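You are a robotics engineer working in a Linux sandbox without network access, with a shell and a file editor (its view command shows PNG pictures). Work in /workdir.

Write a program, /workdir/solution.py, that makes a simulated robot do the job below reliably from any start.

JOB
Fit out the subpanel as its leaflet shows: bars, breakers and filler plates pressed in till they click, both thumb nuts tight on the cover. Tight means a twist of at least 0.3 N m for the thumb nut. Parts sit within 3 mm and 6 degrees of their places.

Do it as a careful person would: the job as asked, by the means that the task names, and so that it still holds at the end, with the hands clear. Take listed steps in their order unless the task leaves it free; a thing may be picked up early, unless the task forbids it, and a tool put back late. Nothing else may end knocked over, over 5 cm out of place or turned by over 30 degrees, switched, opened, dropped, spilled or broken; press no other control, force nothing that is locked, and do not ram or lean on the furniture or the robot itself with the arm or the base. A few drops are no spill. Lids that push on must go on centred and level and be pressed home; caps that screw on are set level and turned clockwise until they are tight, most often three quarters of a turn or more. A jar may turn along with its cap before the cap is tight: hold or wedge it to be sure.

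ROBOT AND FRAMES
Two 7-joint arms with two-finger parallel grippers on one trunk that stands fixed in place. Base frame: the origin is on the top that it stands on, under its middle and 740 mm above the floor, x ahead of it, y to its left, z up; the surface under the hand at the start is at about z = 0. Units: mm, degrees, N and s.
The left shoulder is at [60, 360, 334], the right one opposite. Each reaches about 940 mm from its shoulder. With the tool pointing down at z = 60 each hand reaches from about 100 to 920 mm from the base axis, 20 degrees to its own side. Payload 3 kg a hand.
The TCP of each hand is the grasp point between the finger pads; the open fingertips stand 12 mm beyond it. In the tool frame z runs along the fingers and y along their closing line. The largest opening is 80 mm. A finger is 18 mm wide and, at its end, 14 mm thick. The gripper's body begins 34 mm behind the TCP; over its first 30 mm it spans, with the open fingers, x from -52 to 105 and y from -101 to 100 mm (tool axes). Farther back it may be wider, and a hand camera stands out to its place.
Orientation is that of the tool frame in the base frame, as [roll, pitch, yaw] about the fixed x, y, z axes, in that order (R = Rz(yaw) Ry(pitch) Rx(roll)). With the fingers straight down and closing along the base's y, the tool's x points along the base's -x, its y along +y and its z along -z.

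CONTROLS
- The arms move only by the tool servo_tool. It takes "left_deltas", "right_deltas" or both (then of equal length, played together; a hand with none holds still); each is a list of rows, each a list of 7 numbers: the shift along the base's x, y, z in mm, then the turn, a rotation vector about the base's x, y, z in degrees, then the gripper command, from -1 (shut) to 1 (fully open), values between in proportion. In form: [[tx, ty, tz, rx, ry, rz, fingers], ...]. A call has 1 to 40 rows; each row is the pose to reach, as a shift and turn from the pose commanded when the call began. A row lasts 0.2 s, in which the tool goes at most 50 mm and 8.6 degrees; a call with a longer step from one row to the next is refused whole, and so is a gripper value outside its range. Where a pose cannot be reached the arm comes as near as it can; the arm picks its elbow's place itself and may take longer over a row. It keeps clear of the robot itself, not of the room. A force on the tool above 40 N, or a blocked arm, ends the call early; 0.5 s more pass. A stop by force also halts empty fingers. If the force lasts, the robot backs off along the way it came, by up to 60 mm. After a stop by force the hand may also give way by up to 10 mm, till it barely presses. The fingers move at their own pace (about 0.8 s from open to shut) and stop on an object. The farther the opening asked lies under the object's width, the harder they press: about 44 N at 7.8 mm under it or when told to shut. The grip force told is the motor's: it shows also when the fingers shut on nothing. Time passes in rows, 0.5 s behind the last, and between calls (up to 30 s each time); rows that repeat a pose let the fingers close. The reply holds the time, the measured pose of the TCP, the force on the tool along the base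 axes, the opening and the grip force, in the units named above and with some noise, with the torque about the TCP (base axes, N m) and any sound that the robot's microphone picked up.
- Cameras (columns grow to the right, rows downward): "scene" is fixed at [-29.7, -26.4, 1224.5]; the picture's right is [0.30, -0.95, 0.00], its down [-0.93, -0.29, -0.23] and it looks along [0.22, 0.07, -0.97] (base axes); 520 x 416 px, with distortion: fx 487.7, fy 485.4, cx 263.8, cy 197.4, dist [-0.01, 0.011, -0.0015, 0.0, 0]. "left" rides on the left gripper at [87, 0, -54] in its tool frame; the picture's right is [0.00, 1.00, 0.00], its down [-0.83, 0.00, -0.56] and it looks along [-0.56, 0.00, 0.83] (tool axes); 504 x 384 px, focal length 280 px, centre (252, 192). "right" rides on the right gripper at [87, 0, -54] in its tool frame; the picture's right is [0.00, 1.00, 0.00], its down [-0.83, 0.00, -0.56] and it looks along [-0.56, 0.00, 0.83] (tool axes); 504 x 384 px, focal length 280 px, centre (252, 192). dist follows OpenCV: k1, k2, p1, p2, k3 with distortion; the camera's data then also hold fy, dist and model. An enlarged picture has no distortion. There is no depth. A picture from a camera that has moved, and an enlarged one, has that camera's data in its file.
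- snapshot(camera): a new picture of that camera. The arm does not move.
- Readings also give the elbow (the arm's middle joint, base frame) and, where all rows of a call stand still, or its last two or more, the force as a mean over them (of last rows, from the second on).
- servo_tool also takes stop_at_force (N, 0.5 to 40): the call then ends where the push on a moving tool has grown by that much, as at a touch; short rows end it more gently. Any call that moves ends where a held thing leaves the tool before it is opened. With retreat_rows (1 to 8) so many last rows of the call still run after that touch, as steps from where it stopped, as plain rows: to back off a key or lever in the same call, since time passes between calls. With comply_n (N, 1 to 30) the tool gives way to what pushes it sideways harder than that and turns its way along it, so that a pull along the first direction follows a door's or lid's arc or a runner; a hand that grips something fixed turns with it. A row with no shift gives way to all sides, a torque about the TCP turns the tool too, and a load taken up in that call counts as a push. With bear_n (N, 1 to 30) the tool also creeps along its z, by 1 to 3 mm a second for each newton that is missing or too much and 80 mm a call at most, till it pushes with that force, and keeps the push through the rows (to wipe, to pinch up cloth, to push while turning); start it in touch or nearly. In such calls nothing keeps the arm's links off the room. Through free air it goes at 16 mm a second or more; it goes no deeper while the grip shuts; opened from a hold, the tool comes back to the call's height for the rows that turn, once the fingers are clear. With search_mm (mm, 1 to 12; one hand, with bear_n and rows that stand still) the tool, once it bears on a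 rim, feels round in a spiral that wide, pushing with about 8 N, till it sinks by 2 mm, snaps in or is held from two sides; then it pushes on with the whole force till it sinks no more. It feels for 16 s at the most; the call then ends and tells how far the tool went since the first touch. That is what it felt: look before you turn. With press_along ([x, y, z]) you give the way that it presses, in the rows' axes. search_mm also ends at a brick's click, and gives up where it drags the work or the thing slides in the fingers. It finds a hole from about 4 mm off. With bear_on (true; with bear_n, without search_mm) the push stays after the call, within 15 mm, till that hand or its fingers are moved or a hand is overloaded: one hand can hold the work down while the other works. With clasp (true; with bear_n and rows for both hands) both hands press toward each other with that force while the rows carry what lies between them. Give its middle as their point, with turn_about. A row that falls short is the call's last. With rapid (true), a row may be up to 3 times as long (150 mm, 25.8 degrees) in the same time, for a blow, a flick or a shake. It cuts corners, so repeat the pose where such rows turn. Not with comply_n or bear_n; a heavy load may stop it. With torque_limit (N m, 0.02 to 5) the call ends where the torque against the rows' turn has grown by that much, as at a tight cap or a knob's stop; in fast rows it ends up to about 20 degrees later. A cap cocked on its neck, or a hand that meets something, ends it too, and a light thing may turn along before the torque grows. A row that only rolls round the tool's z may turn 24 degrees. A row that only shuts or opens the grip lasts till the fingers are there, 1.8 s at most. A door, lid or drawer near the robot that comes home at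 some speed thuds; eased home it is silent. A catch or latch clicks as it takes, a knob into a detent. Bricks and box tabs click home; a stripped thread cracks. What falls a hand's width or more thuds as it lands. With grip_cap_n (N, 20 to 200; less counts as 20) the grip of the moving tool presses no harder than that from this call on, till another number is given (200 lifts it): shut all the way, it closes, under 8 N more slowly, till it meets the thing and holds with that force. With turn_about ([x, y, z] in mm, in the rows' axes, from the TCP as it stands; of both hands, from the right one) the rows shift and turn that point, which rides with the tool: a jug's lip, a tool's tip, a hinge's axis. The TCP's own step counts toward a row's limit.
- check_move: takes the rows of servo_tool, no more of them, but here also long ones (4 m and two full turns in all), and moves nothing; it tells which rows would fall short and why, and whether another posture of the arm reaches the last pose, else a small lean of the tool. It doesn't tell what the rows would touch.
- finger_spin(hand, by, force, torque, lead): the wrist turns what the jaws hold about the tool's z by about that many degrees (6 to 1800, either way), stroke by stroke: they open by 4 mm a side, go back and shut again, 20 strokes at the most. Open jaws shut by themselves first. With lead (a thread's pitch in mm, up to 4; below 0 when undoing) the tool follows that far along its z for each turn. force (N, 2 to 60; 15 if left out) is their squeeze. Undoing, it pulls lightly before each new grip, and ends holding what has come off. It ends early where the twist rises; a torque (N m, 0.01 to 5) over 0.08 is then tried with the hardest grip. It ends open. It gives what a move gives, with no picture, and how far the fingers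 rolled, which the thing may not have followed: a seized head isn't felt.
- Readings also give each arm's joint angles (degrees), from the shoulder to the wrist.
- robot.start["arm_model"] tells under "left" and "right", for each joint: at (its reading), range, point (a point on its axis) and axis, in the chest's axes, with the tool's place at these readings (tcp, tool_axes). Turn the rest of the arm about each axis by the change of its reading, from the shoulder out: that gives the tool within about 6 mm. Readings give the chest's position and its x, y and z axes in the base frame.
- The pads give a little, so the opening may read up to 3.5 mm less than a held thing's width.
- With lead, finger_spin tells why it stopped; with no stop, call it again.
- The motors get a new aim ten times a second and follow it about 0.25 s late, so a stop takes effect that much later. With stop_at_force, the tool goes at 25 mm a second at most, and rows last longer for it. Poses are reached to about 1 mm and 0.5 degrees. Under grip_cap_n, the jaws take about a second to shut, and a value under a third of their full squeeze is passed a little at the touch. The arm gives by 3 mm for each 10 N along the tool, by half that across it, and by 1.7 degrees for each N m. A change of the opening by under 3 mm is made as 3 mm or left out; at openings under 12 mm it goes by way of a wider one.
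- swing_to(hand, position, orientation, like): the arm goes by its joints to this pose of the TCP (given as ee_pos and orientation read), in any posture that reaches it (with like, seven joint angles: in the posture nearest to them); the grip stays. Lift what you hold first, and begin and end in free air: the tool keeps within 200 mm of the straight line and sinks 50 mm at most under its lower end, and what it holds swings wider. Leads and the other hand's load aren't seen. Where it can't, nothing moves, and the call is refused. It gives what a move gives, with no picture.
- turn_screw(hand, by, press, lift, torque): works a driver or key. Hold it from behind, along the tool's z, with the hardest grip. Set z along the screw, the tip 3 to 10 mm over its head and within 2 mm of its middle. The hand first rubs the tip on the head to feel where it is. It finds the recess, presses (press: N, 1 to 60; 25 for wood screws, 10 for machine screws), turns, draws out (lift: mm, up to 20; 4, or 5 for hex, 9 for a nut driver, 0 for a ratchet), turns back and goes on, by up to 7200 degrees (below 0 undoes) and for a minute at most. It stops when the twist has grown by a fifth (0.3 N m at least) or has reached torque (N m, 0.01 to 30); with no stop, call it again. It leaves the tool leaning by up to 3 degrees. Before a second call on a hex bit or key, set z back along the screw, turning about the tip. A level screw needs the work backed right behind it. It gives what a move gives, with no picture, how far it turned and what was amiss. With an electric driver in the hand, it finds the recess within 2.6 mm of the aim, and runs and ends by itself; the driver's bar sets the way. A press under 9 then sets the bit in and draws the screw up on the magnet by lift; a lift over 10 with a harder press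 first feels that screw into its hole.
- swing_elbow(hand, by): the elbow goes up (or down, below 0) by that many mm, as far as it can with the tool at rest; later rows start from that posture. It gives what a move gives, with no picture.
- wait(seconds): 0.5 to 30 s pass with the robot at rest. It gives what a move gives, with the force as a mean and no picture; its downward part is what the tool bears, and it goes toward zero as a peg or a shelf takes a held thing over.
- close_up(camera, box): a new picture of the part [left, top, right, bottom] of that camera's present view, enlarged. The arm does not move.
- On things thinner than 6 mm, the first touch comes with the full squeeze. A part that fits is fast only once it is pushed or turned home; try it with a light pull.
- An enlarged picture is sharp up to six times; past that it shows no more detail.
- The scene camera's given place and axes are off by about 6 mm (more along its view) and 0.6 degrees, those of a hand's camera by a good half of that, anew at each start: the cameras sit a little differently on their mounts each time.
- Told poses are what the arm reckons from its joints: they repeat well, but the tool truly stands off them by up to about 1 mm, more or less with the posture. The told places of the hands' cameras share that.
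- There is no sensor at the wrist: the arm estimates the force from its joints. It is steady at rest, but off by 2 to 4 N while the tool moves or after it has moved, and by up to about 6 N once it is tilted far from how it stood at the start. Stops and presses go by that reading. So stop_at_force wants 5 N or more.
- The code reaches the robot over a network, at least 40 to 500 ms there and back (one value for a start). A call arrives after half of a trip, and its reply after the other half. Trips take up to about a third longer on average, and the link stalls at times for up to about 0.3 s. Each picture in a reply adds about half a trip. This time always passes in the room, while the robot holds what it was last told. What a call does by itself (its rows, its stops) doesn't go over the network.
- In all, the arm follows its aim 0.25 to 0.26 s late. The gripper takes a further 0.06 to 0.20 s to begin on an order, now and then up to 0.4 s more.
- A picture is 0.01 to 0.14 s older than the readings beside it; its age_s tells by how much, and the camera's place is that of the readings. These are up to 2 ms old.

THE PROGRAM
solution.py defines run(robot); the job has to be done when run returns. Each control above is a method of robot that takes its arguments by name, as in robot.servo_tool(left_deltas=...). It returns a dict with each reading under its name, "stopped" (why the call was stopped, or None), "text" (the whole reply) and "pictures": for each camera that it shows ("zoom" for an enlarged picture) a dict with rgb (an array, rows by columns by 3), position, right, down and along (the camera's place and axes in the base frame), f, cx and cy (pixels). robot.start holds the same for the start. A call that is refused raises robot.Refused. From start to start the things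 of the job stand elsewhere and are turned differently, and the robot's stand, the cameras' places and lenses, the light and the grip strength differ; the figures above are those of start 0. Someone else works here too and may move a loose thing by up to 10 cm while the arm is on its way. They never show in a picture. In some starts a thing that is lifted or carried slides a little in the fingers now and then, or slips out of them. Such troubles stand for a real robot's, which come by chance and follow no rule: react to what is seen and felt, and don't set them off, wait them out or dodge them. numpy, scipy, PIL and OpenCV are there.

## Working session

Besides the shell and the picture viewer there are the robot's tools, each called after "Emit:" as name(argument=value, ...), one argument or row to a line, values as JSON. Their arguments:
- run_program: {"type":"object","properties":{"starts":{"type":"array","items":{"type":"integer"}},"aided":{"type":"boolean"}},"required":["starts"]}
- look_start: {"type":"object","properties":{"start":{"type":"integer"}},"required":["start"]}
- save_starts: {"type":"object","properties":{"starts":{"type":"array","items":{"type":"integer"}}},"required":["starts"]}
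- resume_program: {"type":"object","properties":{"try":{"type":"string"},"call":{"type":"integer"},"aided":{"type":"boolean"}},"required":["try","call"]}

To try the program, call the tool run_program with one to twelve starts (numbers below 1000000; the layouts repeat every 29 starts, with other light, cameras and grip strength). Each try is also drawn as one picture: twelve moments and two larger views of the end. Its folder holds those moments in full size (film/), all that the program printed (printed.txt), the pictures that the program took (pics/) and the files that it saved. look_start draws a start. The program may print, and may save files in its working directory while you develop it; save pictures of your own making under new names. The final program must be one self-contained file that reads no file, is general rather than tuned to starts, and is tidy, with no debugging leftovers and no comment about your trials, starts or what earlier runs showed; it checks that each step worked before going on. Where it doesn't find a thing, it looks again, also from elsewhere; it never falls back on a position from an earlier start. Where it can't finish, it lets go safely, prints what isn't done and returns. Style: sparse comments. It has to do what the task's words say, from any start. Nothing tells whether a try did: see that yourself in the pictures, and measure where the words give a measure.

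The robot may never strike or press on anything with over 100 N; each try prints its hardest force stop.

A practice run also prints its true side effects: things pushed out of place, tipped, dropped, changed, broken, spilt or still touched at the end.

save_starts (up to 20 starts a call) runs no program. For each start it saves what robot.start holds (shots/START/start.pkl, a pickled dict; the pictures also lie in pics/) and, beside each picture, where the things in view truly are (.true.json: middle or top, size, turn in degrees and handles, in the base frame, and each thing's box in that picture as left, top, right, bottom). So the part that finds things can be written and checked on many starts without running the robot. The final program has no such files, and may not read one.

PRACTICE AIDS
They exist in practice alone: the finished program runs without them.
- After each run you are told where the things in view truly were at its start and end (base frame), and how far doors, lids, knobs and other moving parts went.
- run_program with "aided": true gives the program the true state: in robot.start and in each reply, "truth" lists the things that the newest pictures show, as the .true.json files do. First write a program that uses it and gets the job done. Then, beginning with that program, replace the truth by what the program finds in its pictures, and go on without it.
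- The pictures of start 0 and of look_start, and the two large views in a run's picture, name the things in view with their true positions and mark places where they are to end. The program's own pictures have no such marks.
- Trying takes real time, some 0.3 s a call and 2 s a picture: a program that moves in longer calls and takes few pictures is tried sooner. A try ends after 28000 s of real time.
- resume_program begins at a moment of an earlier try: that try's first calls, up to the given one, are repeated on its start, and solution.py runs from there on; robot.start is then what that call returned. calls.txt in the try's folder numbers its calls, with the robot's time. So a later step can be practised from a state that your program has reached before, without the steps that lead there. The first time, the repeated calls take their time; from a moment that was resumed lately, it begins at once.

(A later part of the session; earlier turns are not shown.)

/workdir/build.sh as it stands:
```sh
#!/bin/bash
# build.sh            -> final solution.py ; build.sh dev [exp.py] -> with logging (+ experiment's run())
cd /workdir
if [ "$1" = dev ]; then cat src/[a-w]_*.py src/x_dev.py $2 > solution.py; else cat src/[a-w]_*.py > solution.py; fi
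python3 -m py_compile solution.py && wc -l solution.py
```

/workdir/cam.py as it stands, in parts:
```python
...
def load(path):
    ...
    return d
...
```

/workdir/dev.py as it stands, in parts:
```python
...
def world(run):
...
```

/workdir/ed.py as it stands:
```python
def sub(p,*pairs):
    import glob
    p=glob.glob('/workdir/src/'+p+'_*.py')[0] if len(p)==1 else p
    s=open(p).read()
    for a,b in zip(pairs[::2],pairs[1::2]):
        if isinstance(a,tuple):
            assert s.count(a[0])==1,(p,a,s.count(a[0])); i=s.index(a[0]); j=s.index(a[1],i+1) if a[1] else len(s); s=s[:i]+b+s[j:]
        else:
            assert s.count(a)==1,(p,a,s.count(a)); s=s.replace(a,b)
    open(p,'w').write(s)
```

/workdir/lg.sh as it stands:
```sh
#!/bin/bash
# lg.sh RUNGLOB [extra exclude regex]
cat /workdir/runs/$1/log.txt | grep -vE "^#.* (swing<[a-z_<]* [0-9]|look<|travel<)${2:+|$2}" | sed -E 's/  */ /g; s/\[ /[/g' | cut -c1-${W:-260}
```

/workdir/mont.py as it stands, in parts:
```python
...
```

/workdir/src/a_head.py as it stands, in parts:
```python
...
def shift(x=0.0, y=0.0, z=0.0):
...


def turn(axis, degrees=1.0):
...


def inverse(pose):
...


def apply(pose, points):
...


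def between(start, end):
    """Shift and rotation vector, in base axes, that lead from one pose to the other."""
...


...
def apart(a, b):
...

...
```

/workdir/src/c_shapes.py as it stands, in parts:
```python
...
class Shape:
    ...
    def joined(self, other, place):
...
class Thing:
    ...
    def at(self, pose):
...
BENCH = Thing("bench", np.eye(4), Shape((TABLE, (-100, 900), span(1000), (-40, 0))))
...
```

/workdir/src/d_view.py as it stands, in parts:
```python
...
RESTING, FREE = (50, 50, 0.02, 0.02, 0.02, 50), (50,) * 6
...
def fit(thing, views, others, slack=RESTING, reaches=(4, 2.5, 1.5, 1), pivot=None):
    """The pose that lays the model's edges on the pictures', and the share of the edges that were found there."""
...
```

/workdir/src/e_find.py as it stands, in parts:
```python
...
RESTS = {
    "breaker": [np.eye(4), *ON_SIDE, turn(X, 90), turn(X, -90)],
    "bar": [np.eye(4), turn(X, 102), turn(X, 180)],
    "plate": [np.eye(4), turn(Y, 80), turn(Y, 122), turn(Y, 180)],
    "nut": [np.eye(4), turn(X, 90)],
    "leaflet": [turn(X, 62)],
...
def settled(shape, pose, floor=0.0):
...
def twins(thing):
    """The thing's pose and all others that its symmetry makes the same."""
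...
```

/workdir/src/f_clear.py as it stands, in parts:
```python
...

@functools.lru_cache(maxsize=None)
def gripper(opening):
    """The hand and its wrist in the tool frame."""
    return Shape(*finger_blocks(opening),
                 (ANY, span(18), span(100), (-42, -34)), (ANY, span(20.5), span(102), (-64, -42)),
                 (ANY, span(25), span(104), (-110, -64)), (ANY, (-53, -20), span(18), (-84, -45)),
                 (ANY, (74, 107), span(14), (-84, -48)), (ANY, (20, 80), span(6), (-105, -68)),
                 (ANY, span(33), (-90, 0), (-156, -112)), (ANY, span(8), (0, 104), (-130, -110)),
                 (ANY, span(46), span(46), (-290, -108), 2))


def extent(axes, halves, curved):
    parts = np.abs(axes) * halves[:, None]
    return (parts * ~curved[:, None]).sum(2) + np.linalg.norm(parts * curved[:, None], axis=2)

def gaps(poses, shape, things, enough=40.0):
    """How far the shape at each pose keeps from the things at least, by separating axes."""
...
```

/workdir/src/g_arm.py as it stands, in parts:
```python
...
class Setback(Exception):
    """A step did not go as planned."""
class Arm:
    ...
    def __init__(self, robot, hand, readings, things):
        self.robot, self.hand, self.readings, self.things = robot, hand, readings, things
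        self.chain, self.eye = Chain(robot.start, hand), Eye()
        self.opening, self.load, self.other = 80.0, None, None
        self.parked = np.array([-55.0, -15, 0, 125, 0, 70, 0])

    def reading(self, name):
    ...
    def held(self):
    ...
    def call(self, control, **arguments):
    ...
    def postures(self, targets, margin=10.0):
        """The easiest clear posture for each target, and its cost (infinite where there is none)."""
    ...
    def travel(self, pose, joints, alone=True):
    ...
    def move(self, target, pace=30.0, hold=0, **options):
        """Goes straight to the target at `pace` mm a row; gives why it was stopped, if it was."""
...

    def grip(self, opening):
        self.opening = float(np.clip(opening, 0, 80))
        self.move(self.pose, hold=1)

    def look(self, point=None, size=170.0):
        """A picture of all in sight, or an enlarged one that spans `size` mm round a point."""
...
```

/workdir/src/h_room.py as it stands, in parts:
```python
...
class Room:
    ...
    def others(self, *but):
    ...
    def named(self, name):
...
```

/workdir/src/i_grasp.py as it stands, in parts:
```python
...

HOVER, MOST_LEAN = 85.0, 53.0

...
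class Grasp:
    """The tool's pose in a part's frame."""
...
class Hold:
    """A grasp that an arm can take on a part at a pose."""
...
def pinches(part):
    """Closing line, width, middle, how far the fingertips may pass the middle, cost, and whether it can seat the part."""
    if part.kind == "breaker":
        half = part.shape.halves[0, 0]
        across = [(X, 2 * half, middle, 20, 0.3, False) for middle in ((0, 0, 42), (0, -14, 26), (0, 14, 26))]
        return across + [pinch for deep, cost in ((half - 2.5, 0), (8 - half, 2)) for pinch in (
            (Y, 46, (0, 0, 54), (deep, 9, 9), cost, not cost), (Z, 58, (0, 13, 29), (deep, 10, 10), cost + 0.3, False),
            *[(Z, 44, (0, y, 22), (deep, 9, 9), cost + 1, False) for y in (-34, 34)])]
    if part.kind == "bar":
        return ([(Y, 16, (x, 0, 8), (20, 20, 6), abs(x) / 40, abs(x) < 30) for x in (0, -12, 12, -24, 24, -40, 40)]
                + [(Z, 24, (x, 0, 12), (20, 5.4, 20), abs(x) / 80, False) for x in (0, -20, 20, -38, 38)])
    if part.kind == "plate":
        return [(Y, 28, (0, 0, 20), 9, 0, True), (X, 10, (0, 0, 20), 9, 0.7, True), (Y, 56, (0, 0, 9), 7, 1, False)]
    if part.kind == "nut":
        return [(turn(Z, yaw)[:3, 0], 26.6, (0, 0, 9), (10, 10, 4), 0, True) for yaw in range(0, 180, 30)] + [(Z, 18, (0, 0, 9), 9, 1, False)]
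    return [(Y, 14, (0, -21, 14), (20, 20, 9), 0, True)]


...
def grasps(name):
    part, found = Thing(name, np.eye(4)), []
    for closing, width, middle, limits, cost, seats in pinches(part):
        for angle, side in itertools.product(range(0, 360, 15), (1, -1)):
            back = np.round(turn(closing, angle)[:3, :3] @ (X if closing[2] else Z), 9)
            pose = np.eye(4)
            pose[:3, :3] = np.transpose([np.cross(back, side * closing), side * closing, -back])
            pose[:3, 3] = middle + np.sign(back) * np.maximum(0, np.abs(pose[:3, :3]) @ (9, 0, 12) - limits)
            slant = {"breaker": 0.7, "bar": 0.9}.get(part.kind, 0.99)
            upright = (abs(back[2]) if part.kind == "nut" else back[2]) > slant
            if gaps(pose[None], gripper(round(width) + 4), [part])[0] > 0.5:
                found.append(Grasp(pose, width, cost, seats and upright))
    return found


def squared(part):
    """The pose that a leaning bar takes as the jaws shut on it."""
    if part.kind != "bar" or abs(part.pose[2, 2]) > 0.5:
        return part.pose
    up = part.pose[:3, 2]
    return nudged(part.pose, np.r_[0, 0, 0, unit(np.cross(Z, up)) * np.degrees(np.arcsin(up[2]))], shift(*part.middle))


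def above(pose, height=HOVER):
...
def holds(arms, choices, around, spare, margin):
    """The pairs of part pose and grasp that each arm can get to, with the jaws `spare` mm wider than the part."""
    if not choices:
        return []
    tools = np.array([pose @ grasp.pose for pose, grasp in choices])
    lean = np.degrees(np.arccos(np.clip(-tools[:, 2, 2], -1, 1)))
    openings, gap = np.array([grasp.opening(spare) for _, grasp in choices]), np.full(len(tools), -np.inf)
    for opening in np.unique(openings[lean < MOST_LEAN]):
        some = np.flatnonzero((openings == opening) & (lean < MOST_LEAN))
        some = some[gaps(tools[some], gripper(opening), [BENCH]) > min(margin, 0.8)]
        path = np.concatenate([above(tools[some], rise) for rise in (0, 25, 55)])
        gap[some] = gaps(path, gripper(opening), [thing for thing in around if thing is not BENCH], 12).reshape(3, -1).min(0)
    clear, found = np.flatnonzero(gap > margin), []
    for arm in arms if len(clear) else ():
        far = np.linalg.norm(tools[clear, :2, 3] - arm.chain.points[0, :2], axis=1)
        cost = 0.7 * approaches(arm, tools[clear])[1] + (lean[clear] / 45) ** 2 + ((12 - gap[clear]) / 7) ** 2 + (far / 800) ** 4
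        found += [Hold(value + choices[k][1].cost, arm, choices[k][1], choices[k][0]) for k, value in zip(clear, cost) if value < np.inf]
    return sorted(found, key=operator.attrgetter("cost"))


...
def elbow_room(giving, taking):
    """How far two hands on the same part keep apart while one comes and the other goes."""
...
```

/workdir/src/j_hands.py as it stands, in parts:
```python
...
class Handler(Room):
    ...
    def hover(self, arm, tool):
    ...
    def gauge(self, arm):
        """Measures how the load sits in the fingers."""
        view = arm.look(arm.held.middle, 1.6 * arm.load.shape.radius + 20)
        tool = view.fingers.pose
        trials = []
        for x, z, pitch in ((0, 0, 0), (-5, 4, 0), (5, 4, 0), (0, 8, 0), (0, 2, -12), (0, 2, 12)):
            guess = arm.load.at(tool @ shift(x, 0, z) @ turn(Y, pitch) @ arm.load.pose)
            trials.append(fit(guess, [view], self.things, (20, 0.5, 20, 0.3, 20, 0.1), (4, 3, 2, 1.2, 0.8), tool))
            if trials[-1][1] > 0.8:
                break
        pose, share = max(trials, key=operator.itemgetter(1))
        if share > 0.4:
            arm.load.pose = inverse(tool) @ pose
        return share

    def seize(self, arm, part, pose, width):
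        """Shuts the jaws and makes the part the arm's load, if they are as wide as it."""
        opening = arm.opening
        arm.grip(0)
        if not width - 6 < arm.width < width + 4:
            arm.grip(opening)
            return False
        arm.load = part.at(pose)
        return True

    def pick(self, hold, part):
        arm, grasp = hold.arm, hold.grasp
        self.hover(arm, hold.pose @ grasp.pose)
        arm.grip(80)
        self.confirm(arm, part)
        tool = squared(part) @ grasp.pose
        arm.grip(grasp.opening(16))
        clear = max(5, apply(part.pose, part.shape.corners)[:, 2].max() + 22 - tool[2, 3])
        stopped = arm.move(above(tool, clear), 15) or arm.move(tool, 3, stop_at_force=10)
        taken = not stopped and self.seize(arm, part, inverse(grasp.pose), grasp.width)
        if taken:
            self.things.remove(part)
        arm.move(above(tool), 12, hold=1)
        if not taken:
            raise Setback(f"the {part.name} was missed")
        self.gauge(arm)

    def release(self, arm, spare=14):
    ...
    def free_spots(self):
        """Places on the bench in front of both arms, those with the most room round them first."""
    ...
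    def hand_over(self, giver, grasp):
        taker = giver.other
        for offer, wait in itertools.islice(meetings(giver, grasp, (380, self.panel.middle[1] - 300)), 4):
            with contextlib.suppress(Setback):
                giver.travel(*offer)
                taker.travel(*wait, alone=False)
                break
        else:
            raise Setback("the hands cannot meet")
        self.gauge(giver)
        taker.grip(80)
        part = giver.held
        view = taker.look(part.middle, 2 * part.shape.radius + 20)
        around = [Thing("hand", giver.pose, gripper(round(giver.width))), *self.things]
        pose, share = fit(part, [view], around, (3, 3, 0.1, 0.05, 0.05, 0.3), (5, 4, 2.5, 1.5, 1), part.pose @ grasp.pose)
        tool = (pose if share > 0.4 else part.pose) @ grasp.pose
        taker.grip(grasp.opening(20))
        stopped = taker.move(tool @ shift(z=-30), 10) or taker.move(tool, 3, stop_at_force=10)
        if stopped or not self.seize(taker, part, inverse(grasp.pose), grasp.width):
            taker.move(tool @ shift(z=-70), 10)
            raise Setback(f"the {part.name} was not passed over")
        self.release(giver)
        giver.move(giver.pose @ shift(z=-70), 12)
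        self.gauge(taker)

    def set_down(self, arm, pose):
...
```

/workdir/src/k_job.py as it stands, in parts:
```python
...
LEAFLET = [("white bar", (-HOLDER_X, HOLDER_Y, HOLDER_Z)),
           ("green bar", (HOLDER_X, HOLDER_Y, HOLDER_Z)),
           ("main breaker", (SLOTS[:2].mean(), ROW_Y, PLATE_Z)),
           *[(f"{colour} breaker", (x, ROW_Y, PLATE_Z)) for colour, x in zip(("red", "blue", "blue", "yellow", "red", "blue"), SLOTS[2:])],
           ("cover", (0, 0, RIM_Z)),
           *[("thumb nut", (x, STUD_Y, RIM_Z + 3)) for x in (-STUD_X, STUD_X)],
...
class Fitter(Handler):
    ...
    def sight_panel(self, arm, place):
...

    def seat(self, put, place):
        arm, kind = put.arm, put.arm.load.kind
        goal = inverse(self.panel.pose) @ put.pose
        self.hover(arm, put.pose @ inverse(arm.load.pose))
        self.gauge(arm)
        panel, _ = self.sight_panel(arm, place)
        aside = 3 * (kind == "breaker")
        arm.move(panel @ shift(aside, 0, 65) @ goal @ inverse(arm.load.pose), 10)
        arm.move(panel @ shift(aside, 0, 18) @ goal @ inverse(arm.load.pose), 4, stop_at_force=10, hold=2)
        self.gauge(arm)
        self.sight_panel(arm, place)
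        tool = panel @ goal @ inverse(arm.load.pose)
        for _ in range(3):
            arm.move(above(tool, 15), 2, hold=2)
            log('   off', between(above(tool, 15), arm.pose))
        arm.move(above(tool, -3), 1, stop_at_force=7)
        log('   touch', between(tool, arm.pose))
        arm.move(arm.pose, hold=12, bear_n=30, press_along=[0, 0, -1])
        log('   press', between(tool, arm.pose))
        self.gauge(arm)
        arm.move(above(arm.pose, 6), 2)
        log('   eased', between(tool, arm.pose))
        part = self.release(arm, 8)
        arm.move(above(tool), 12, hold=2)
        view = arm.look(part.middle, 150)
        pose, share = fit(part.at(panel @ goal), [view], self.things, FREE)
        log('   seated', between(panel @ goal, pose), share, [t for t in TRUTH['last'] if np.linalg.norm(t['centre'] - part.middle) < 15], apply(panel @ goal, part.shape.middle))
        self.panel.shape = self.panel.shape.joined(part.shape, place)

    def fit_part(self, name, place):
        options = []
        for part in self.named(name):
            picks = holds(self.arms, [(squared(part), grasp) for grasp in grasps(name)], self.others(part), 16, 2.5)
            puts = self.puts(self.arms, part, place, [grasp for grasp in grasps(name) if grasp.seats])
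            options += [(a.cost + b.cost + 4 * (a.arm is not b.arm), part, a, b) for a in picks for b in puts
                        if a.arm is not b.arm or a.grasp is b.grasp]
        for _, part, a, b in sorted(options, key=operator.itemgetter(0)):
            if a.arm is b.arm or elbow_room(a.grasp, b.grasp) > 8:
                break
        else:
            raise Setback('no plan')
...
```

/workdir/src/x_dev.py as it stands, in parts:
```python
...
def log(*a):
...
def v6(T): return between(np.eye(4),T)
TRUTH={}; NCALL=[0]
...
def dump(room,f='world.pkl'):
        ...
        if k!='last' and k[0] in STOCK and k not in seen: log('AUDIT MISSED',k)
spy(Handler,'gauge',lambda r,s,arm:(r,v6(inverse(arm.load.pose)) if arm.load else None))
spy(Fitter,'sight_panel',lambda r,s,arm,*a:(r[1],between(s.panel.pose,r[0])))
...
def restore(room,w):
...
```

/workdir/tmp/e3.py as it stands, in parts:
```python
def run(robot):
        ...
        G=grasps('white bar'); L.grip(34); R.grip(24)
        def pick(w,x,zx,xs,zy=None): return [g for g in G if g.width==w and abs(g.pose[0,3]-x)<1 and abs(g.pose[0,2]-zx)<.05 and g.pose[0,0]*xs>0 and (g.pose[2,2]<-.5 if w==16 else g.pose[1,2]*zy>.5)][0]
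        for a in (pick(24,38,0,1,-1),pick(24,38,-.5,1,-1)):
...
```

View /workdir/tmp/a.png

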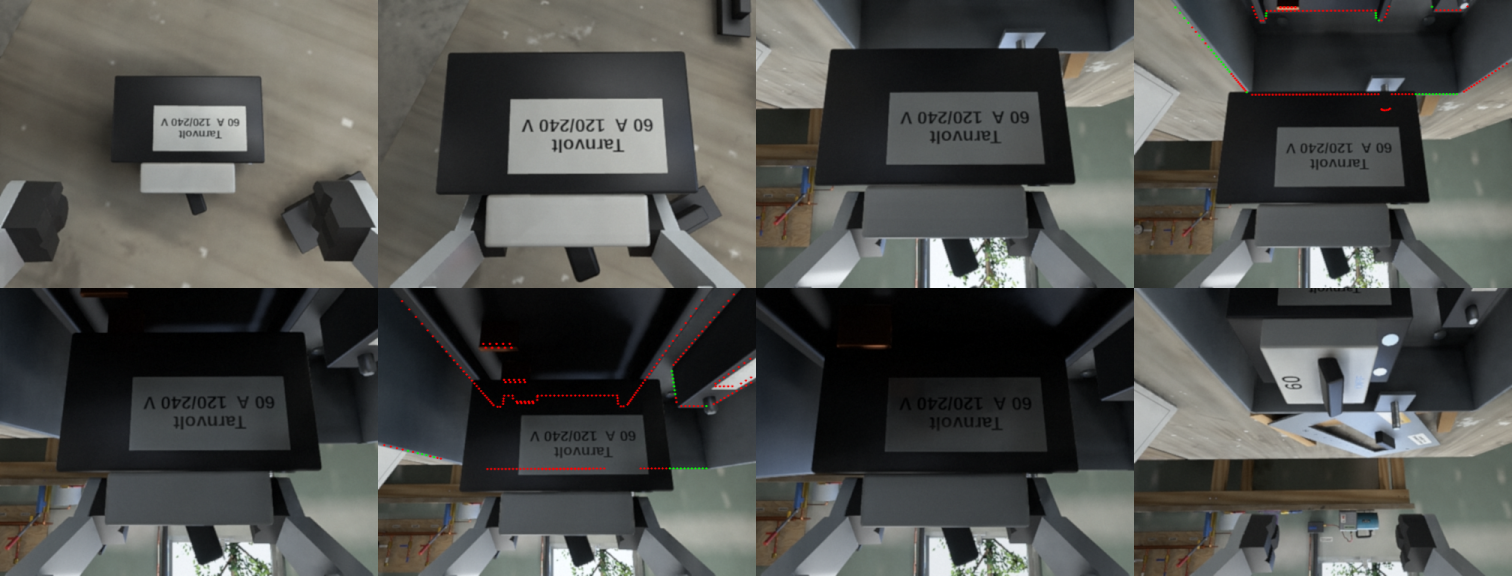

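```bash
cd /workdir
python3 - <<'EOF'
from ed import sub
sub('i','''            slant = {"breaker": 0.7, "bar": 0.9}.get(part.kind, 0.99)
            upright = (abs(back[2]) if part.kind == "nut" else back[2]) > slant
''','''            upright = (abs(back[2]) if part.kind == "nut" else back[2]) > (0.9 if part.kind == "bar" else 0.99)
''',
'''        return [(turn(Z, yaw)[:3, 0], 26.6, (0, 0, 9), (10, 10, 4), 0, True) for yaw in range(0, 180, 30)] + [(Z, 18, (0, 0, 9), 9, 1, False)]''',
'''        return [(turn(Z, yaw)[:3, 0], 26.6, (0, 0, 9), (10, 10, 2), 0, True) for yaw in range(0, 180, 30)] + [(Z, 18, (0, 0, 9), 9, 1, False)]''',
'''(Z, 58, (0, 13, 29), (deep, 10, 10), cost + 0.3, False)''','''(Z, 58, (0, 17, 29), (deep, 10, 10), cost + 0.5, False)''',
'''

def squared(part):''','''

@functools.lru_cache(maxsize=None)
def stands_it_up(name, grasp):
    """Whether a part held so can be set upright on the bench."""
    tools = np.array(twins(Thing(name, np.eye(4)))) @ grasp.pose
    return ((leans(tools) < MOST_LEAN) & (gaps(tools, gripper(grasp.opening(14)), [BENCH]) > 0.8)).any()


def leans(tools):
    return np.degrees(np.arccos(np.clip(-tools[:, 2, 2], -1, 1)))


def squared(part):''','''    lean = np.degrees(np.arccos(np.clip(-tools[:, 2, 2], -1, 1)))
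''','''    lean = leans(tools)
''')
sub('g','self.opening, self.load, self.other = 80.0, None, None','self.opening, self.load, self.grasp, self.other = 80.0, None, None, None',
'''    def grip(self''','''    def ease(self):
        """Gives way till the tool barely presses."""
        for _ in range(3):
            force = self.reading("wrist_force")
            if np.linalg.norm(force) > 7:
                self.move(shift(*force * (0.2, 0.2, 0.3)) @ self.pose, 5)

    def grip(self''')
sub('j',('    def seize','    def pick'),'''    def seize(self, arm, part, grasp):
        """Shuts the jaws and makes the part the arm's load, if they are as wide as it."""
        opening = arm.opening
        arm.grip(0)
        if not grasp.width - 6 < arm.width < grasp.width + 4:
            arm.grip(opening)
            return False
        arm.load, arm.grasp = part.at(inverse(grasp.pose)), grasp
        return True

''','self.seize(arm, part, inverse(grasp.pose), grasp.width)','self.seize(arm, part, grasp)',
'self.seize(taker, part, inverse(grasp.pose), grasp.width)','self.seize(taker, part, grasp)',
'''            arm.load.pose = inverse(tool) @ pose
''','''            arm.load.pose = inverse(tool) @ pose
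            arm.grasp = Grasp(inverse(arm.load.pose), arm.grasp.width, 0, arm.grasp.seats)
''')
sub('k',('    def seat(',None),'''    def seat(self, put, place):
        arm, kind = put.arm, put.arm.load.kind
        goal = inverse(self.panel.pose) @ put.pose
        self.hover(arm, put.pose @ inverse(arm.load.pose))
        self.gauge(arm)
        panel, share = self.sight_panel(arm, place)
        if share < 0.6:
            panel = self.panel.pose
        aside = 3 * (kind == "breaker")
        high = {'cover': 26, 'nut': 21}.get(kind, 15)
        arm.move(panel @ shift(aside, 0, 65) @ goal @ inverse(arm.load.pose), 10)
        arm.move(panel @ shift(aside, 0, high + 3) @ goal @ inverse(arm.load.pose), 4, stop_at_force=10, hold=2)
        self.gauge(arm)
        self.sight_panel(arm, place)
        tool = panel @ goal @ inverse(arm.load.pose)
        arm.move(above(tool, high), 2, hold=2)
        log('   off', between(above(tool, high), arm.pose))
        arm.move(above(tool, -3), 1, stop_at_force=7)
        log('   touch', between(tool, arm.pose))
        arm.move(arm.pose, hold=12, bear_n={'cover': 12, 'nut': 8}.get(kind, 30), press_along=[0, 0, -1])
        log('   press', between(tool, arm.pose))
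        self.gauge(arm)
        if kind == 'nut':
            for k in range(5):
                r = arm.call('finger_spin', hand=arm.hand, by=1800, force=20, torque=0.45, lead=1.0)
                log('   spun', between(tool, arm.pose), arm.joints, arm.reading('wrist_torque'))
                arm.look(apply(panel, place), 80)
                log([t for t in TRUTH['last'] if 'nut' in t['name']])
                if 'tight' in r['text'] or 'twist' in r['text']: break
        arm.ease()
        log('   eased', between(tool, arm.pose))
        part = self.release(arm, 8)
        arm.move(above(arm.pose), 12, hold=2)
        view = arm.look(part.middle, 150)
        pose, share = fit(part.at(panel @ goal), [view], self.things, FREE)
        log('   seated', between(panel @ goal, pose), share, [t for t in TRUTH['last'] if np.linalg.norm(t['centre'] - part.middle) < 24], apply(panel @ goal, part.shape.middle))
        self.panel.shape = self.panel.shape.joined(part.shape, place)
        dump(self, f'world{NCALL[0]}.pkl')

    def next_moves(self, name, arm, grasp, puts):
        """How many more grasps the part needs before it goes in, and the one that puts it in, if that is the next."""
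        for put in puts:
            if put.arm is arm and put.grasp is grasp:
                return 0, put
        if stands_it_up(name, grasp):
            return 1, None
        for put in puts:
            if put.arm is not arm and not name.endswith("breaker") and elbow_room(grasp, put.grasp) > 8:
                return 1, put
        return 2, None

    def best_pick(self, part, puts):
        picks = holds(self.arms, [(squared(part), grasp) for grasp in grasps(part.name)], self.others(part), 16, 2.5)
        for pick in picks:
            moves, put = self.next_moves(part.name, pick.arm, pick.grasp, puts)
            pick.cost += 5 * moves + (put or puts[0]).cost
        return min(picks, key=COST, default=None)

    def restage(self, arm, puts):
        """Sets the load down so that the next grasp is as good as can be."""
        part, upright = arm.load, stands_it_up(arm.load.name, arm.grasp)
        rests = [twins(part.at(rest))[:2] for rest in RESTS.get(part.kind, [np.eye(4)])[:1 if upright else None]]
        rests = [squared(part.at(settled(part.shape, rest @ shift(*-part.shape.middle)))) for rest in itertools.chain(*rests)]
        choices = [(shift(*spot[:2]) @ turn(Z, yaw) @ rest, arm.grasp)
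                   for spot in self.free_spots() for yaw in range(0, 360, 30) for rest in rests]
        found = []
        for drop in holds([arm], choices, self.things, 14, -1)[:12]:
            pick = self.best_pick(part.at(drop.pose), puts)
            if pick and gaps(drop.pose[None], part.shape, self.others(BENCH))[0] > 10:
                found.append(Hold(drop.cost + pick.cost + apart(arm.held.pose, drop.pose)[1] / 200, arm, arm.grasp, drop.pose))
        if not found:
            raise Setback(f"no place to set the {part.name} down")
        self.set_down(arm, min(found, key=COST).pose)

    def advance(self, name, place):
        """Takes the next step with a part; tells whether it is in."""
        sample = Thing(name, np.eye(4))
        arm = next((arm for arm in self.arms if arm.load), None)
        choices = [grasp for grasp in grasps(name) + ([arm.grasp] if arm else []) if grasp.seats]
        puts = self.puts(self.arms, sample, place, choices)
        if not arm:
            picks = [(pick, part) for part in self.named(name) if (pick := self.best_pick(part, puts))]
            if not picks:
                raise Setback('no pick')
            self.pick(*min(picks, key=lambda choice: choice[0].cost))
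            return False
        moves, put = self.next_moves(name, arm, arm.grasp, puts)
        if not put:
            self.restage(arm, puts)
        elif moves:
            self.hand_over(arm, put.grasp)
        else:
            self.seat(put, place)
        return not moves
''')
sub('i','HOVER, MOST_LEAN = 85.0, 53.0','HOVER, MOST_LEAN = 85.0, 55.0\nCOST = operator.attrgetter("cost")','key=operator.attrgetter("cost"))','key=COST)')
open('src/x_dev.py','a').write('''def pre(owner,name,show):
    f=getattr(owner,name)
    def g(*a,**k):
        log('>>',name,*show(*a)); return f(*a,**k)
    setattr(owner,name,g)
def gr(g): return (g.width,g.pose[:3,3],g.pose[:3,2])
pre(Handler,'pick',lambda s,h,p:(p.name,p.middle,h.arm.hand,h.cost,*gr(h.grasp)))
pre(Handler,'hand_over',lambda s,a,g:gr(g))
pre(Handler,'set_down',lambda s,a,p:(p[:3,3],p[:3,2]))
pre(Fitter,'seat',lambda s,p,pl:(p.arm.load.name,p.arm.hand,p.cost,(p.pose@p.grasp.pose)[:3,0]))
''')
sub('x','v6(inverse(arm.load.pose)) if arm.load else None','*(gr(arm.grasp)[1:] if arm.load else ())')
EOF
cat > tmp/e4.py <<'EOF'
def run(robot):
    room=Fitter(robot)
    try:
        restore(room,pickle.load(open('/workdir/runs/012_start0/world.pkl','rb')))
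        for k in (2,3,4,9,10,12,13,0,1):
            while not room.advance(*LEAFLET[k]): pass
    except Exception: log(traceback.format_exc())
    log('cpu',time.process_time())
EOF
./build.sh dev tmp/e4.py
```

```text
1430 solution.py
```

Emit:
run_program(
  starts=[0],
  aided=true,
)

```text
start 0: the program ran to its end; ended at 29 s after 13 calls; force stops 0; side effects: none; picture: runs/014_start0/film.png
truly, at the start (base frame, mm): subpanel cover middle [277.0, 601.0, 22.0], turned -58.0 degrees; white neutral bar middle [461.0, -9.0, 7.0], turned 71.0 degrees; green ground bar middle [247.0, -35.0, 7.0], turned 33.0 degrees; white main breaker middle [454.0, -308.0, 25.0], turned 40.0 degrees; red breaker middle [111.0, 35.0, 12.0], turned -62.0 degrees; blue breaker middle [145.0, 169.0, 35.0], turned 157.0 degrees; blue breaker middle [316.0, -134.0, 12.0], turned 99.0 degrees; yellow breaker middle [564.0, 4.0, 12.0], turned 96.0 degrees; red breaker middle [565.0, -130.0, 12.0], turned -36.0 degrees; blue breaker middle [122.0, -76.0, 12.0], turned -119.0 degrees; filler plate middle [458.0, -213.0, 11.0], turned 49.0 degrees; filler plate middle [271.0, -222.0, 11.0], turned -73.0 degrees; thumb nut middle [216.0, 134.0, 9.0], turned -91.0 degrees; thumb nut middle [460.0, 166.0, 9.0], turned 9.0 degrees; subpanel leaflet middle [652.0, 275.0, 133.0], turned -91.0 degrees; cover rest middle [310.0, 521.0, 9.0], turned -70.0 degrees
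truly, at the end (base frame, mm): subpanel cover middle [277.0, 601.0, 22.0], turned -58.0 degrees; white neutral bar middle [461.0, -9.0, 7.0], turned 71.0 degrees; green ground bar middle [247.0, -35.0, 7.0], turned 33.0 degrees; white main breaker middle [432.0, -451.0, 25.0], turned 82.0 degrees; red breaker middle [111.0, 35.0, 12.0], turned -62.0 degrees; blue breaker middle [145.0, 169.0, 35.0], turned 157.0 degrees; blue breaker middle [316.0, -134.0, 12.0], turned 99.0 degrees; yellow breaker middle [564.0, 4.0, 12.0], turned 96.0 degrees; red breaker middle [565.0, -130.0, 12.0], turned -36.0 degrees; blue breaker middle [122.0, -76.0, 12.0], turned -119.0 degrees; filler plate middle [458.0, -213.0, 11.0], turned 49.0 degrees; filler plate middle [271.0, -222.0, 11.0], turned -73.0 degrees; thumb nut middle [216.0, 134.0, 9.0], turned -91.0 degrees; thumb nut middle [460.0, 166.0, 9.0], turned 9.0 degrees
```

```bash
cd /workdir; ./lg.sh '014*' 'grip<pick|move<pick' | sed "s/'name': //; s/'size': [^]]*\], //"
```

```text
>> pick main breaker [452.69 -307.71 25.25] right 7.07 46 [0. 0. 59.85] [-0.71 -0. -0.71]
 locate 0.5s ['main breaker'] [452.69 -307.71 25.25] -> main breaker [452.19 -307.88 25.25] z [0.93 0.37 0. ] x [-0. -0. 1.] 0.92
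# 10 r move<grip<seize 17.3 [475.4 -297.9 25.6] F [1.2 0.7 0.4] w 46.0 
 gauge 0.0s 0.98 [1.77 -0.11 60.23] [-0.71 -0. -0.7 ]
>> set_down [480. -359.95 0. ] [0. 0. 1.]
Traceback (most recent call last):
 File "solution.py", line 1428, in run
 while not room.advance(*LEAFLET[k]): pass
 ~~~~~~~~~~~~^^^^^^^^^^^^^
 File "solution.py", line 1350, in advance
 self.restage(arm, puts)
 ~~~~~~~~~~~~^^^^^^^^^^^
 File "solution.py", line 1334, in restage
 self.set_down(arm, min(found, key=COST).pose)
 ~~~~~~~~~~~~~^^^^^^^^^^^^^^^^^^^^^^^^^^^^^^^^
 File "solution.py", line 1416, in g
 log('>>',name,*show(*a)); return f(*a,**k)
 ~^^^^^^^^
 File "solution.py", line 1233, in set_down
 self.hover(arm, pose @ inverse(arm.load.pose))
 ~~~~~~~~~~^^^^^^^^^^^^^^^^^^^^^^^^^^^^^^^^^^^^
 File "solution.py", line 1135, in hover
 arm.travel(above(tool), joints[0])
 ~~~~~~~~~~^^^^^^^^^^^^^^^^^^^^^^^^
 File "solution.py", line 830, in travel
 self.swing(joints, pose)
 ~~~~~~~~~~^^^^^^^^^^^^^^
 File "solution.py", line 800, in swing
 raise Setback(f"the {self.hand} arm did not get through: {reply['stopped']}")
<run_path>.Setback: the right arm did not get through: stopped (right hand): the held thing left the tool; the commanded pose is now the measured one

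cpu 6.56
```

```bash
cd /workdir && grep "^# 1[1-3]" runs/014_start0/log.txt | cut -c1-300; grep -E "^# 1[1-7] " runs/013_start0/log.txt | cut -c1-200; ls runs/014_start0/film; python3 mont.py tmp/a.png 3 1 $(ls runs/014_start0/film/* | tail -4) runs/014_start0/pics/012_zoom.png
```

```text
# 11 r move<pick<g 19.7 [ 475.4 -298.5  109.7] F [ 1.  -0.2 -4.4] w 46.0 
# 12 r look<gauge<g close_up
# 13 r swing<travel<hover 28.9 [ 476.  -338.7  139.5] F [ 0.2  0.  -0.6] w 0.0  stopped (right hand): the held thing left the tool; the commanded pose is now the measured one
# 11 r move<pick<fit_part 21.2 [ 476.3 -298.5  110. ] F [-0.5 -0.8 -2.6] w 46.0 
# 12 r look<gauge<g close_up
# 13 r swing<travel<hover 23.0 [ 554.7 -265.7  194. ] F [ 0.2 -1.  -2.7] w 46.0 
# 14 r swing<travel<hover 25.1 [520.7   3.2 119.9] F [-1.6 -0.3 -2.4] w 45.6 
# 15 r swing<travel<hover 27.0 [353.5 214.  244.4] F [ 0.3 -2.8 -3.3] w 45.6 
# 16 r swing<travel<hover 28.6 [352.9 299.8 159.7] F [ 1.4 -2.3 -3. ] w 45.6 
# 17 r travel<hover<seat 29.7 [352.9 299.7 160. ] F [ 1.5 -2.2 -3.2] w 45.6 {'seconds': 0.5}
00_0s.png
01_0s.png
02_6s.png
03_6s.png
04_12s.png
05_12s.png
06_17s.png
07_17s.png
08_29s.png
09_29s.png
10_29s.png
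11_29s.png[ WARN:0@0.027] global loadsave.cpp:275 findDecoder imread_('runs/014_start0/pics/012_zoom.png'): can't open/read file: check file path/integrity
Traceback (most recent call last):
  File "/workdir/mont.py", line 12, in <module>
    mont(sys.argv[4:],int(sys.argv[2]),sys.argv[1],float(sys.argv[3]))
    ~~~~^^^^^^^^^^^^^^^^^^^^^^^^^^^^^^^^^^^^^^^^^^^^^^^^^^^^^^^^^^^^^^
  File "/workdir/mont.py", line 4, in mont
    h=max(i.shape[0] for i in ims); w=max(i.shape[1] for i in ims)
  File "/workdir/mont.py", line 4, in <genexpr>
    h=max(i.shape[0] for i in ims); w=max(i.shape[1] for i in ims)
          ^^^^^^^
AttributeError: 'NoneType' object has no attribute 'shape'
```

View /workdir/tmp/a.png

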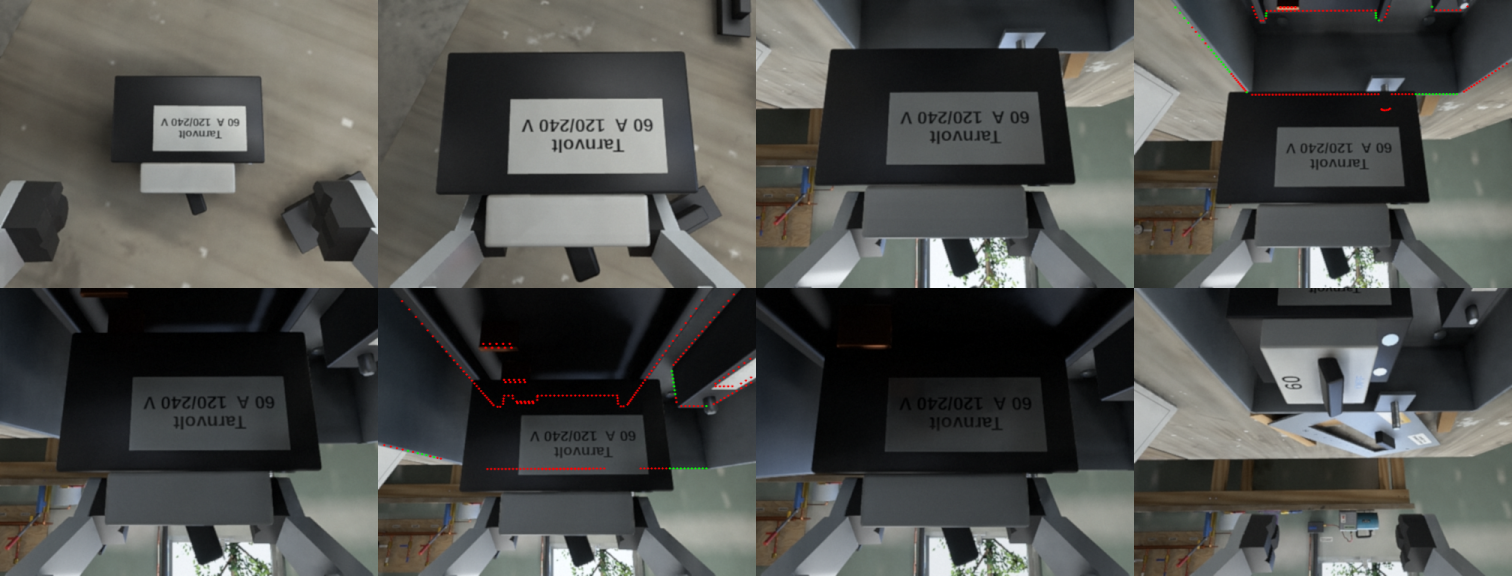

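```bash
cd /workdir && python3 mont.py tmp/a.png 3 0.8 runs/014_start0/film/{06,07,08,09}* $(ls runs/014_start0/pics/*zoom.png | tail -1); cat runs/014_start0/calls.txt | tail -4
```

```text
10 17.3 s servo_tool
11 19.7 s servo_tool
12 19.8 s close_up
13 28.9 s swing_to
```

View /workdir/tmp/a.png

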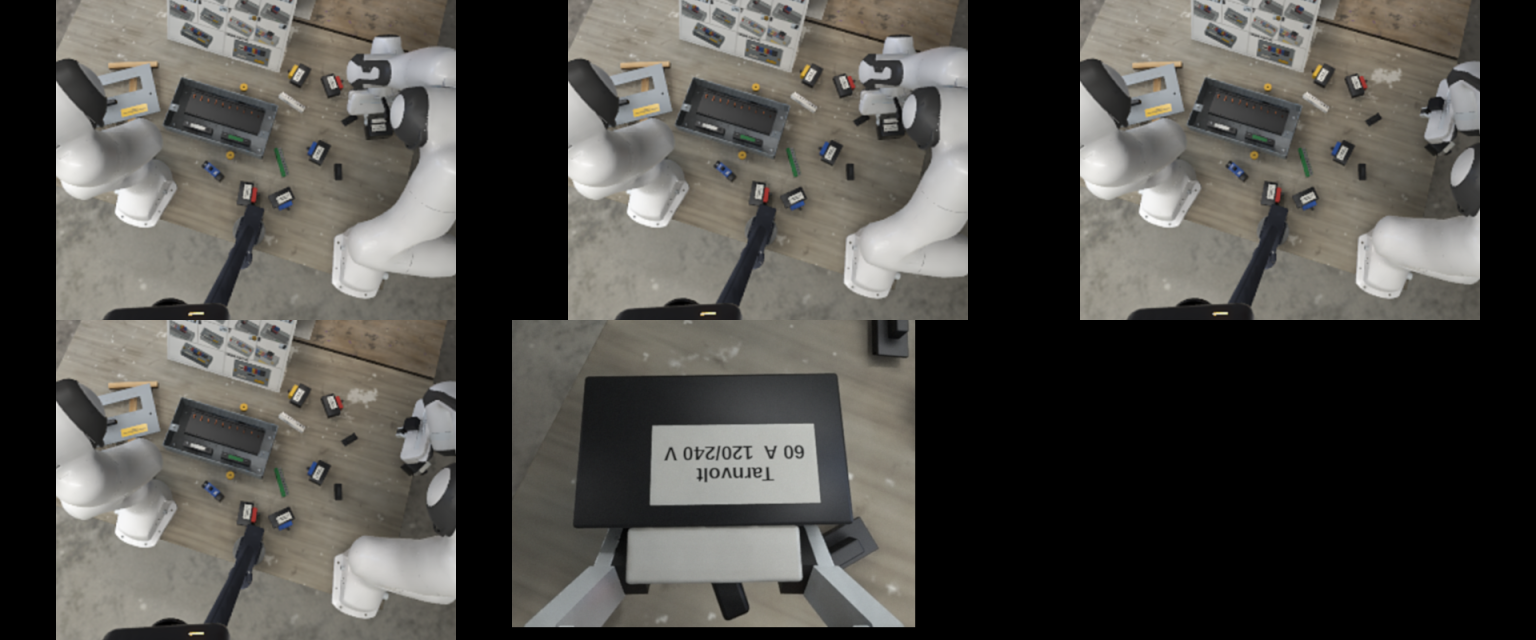

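```bash
cd /workdir && cat > tmp/e5.py <<'EOF'
def run(robot):
    room=Fitter(robot)
    restore(room,pickle.load(open('/workdir/runs/012_start0/world.pkl','rb')))
    for k in (4,2):
      try:
        room.advance(*LEAFLET[k]); a=room.right
        for i in range(2): a.call('wait',seconds=8); room.gauge(a)
        T=a.pose
        for ang in (30,60,90,45,0):
            a.move(T@turn(Y,-ang),16); room.gauge(a)
        for ang in (90,0,90,0):
            P=T@turn(Y,-ang); j,c=a.postures([P]); a.travel(P,j[0]); room.gauge(a)
        a.move(above(T,-80),5,stop_at_force=8); room.things.append(room.release(a)); a.move(T)
      except Exception as e: log('EXC',e); a.load=None
    log('cpu',time.process_time())
EOF
./build.sh dev tmp/e5.py
```

```text
1437 solution.py
```

Emit:
run_program(
  starts=[0],
  aided=true,
)

```text
start 0: the program ran to its end; ended at 51 s after 28 calls; force stops 2, the hardest at 186 N; side effects: pn breaker4 is still touched; picture: runs/015_start0/film.png
truly, at the start (base frame, mm): subpanel cover middle [277.0, 601.0, 22.0], turned -58.0 degrees; white neutral bar middle [461.0, -9.0, 7.0], turned 71.0 degrees; green ground bar middle [247.0, -35.0, 7.0], turned 33.0 degrees; white main breaker middle [454.0, -308.0, 25.0], turned 40.0 degrees; red breaker middle [111.0, 35.0, 12.0], turned -62.0 degrees; blue breaker middle [145.0, 169.0, 35.0], turned 157.0 degrees; blue breaker middle [316.0, -134.0, 12.0], turned 99.0 degrees; yellow breaker middle [564.0, 4.0, 12.0], turned 96.0 degrees; red breaker middle [565.0, -130.0, 12.0], turned -36.0 degrees; blue breaker middle [122.0, -76.0, 12.0], turned -119.0 degrees; filler plate middle [458.0, -213.0, 11.0], turned 49.0 degrees; filler plate middle [271.0,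 -222.0, 11.0], turned -73.0 degrees; thumb nut middle [216.0, 134.0, 9.0], turned -91.0 degrees; thumb nut middle [460.0, 166.0, 9.0], turned 9.0 degrees; subpanel leaflet middle [652.0, 275.0, 133.0], turned -91.0 degrees; cover rest middle [310.0, 521.0, 9.0], turned -70.0 degrees
truly, at the end (base frame, mm): subpanel cover middle [277.0, 601.0, 22.0], turned -58.0 degrees; white neutral bar middle [461.0, -9.0, 7.0], turned 71.0 degrees; green ground bar middle [247.0, -35.0, 7.0], turned 33.0 degrees; white main breaker middle [454.0, -308.0, 25.0], turned 40.0 degrees; red breaker middle [111.0, 35.0, 12.0], turned -62.0 degrees; blue breaker middle [316.0, 73.0, 97.0], turned 115.0 degrees; blue breaker middle [316.0, -134.0, 12.0], turned 99.0 degrees; yellow breaker middle [564.0, 4.0, 12.0], turned 96.0 degrees; red breaker middle [565.0, -130.0, 12.0], turned -36.0 degrees; blue breaker middle [122.0, -76.0, 12.0], turned -119.0 degrees; filler plate middle [271.0, -222.0, 11.0], turned -73.0 degrees; thumb nut middle [216.0, 134.0, 9.0], turned -91.0 degrees; thumb nut middle [460.0, 166.0, 9.0], turned 9.0 degrees; subpanel leaflet middle [652.0, 275.0, 133.0], turned -91.0 degrees
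```

```bash
cd /workdir; ./lg.sh '015*' 'grip<pick|move<pick'
```

```text
>> pick blue breaker [145.55 168.47 34.5 ] right 1.54 46 [0. 0. 57.] [-0. -0. -1.]
 locate 0.7s ['blue breaker'] [145.55 168.47 34.5 ] -> blue breaker [144.74 169.45 34.5 ] z [0. -0. 1.] x [-0.92 0.39 0. ] 0.47
# 10 r move<grip<seize 18.8 [144.4 169.7 57. ] F [-1. 0.1 0.1] w 45.6 
 gauge 0.1s 0.93 [0.49 -0.12 58.25] [-0. 0. -1.]
# 13 r run<<module><_run_code 30.2 [144.7 168.9 142.1] F [-0.8 -0.4 -2.7] w 45.6 {'seconds': 8}
 gauge 0.1s 0.94 [0.48 -0.17 58.28] [-0. 0. -1.]
# 15 r run<<module><_run_code 39.1 [144.7 168.9 142. ] F [-0.8 -0.3 -2.8] w 45.6 {'seconds': 8}
 gauge 0.1s 0.92 [0.45 -0.2 58.3 ] [-0. 0. -1.]
# 17 r move<run<<module> 40.7 [145. 169.4 142.1] F [-0.2 -0.7 -2.4] w 45.6 
 gauge 0.1s 0.9 [-0.02 -0.14 58.73] [0. 0. -1.]
# 19 r move<run<<module> 42.4 [144.3 168.4 141.9] F [0.3 -0.2 -1.9] w 45.6 
 gauge 0.1s 0.88 [0.34 -0.24 58.39] [0. 0. -1.]
# 21 r move<run<<module> 43.8 [145.2 169.2 142.3] F [0.6 -0.8 -0.2] w 45.6 stops so far: 1, the hardest at 60 N stopped in row 3 (right hand): the force on the tool passed its limit at 60 N (the readings are from after the stop); the commanded pose is now the 
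 gauge 0.1s 0.9 [0.32 -0.21 58.38] [-0. 0. -1.]
# 23 r move<run<<module> 45.5 [144.9 168.6 141.9] F [0.7 -0.2 -0.5] w 45.6 stops so far: 1, the hardest at 60 N
 gauge 0.1s 0.92 [-0.23 -0.14 58.87] [0.01 0. -1. ]
# 25 r move<run<<module> 47.5 [144.9 169.8 142.6] F [-0.7 -0.9 -2.1] w 45.6 stops so far: 1, the hardest at 60 N
 gauge 0.1s 0.92 [0.41 -0.19 58.31] [-0. 0. -1.]
# 27 r swing<travel<run REFUSED swing_to was refused: it found no way there; nothing moved [61.8, 16.0, 18.7, 129.9, -9.1, 35.5, -69.6] [59.9, 7.8, 21.1, 128.4, -4.3, 44.6, -73.0] [-53.2, -15.0, -1.6, 125.0, -0.2, 70.0, 0.2]
EXC swing_to was refused: it found no way there; nothing moved
>> pick main breaker [452.69 -307.71 25.25] right 7.07 46 [0. 0. 59.85] [-0.71 -0. -0.71]
EXC the right arm did not get through: stopped (right hand): the force on the tool passed its limit at 186 N (the readings are from after the stop); the commanded pose is now the measured one
cpu 3.63
```

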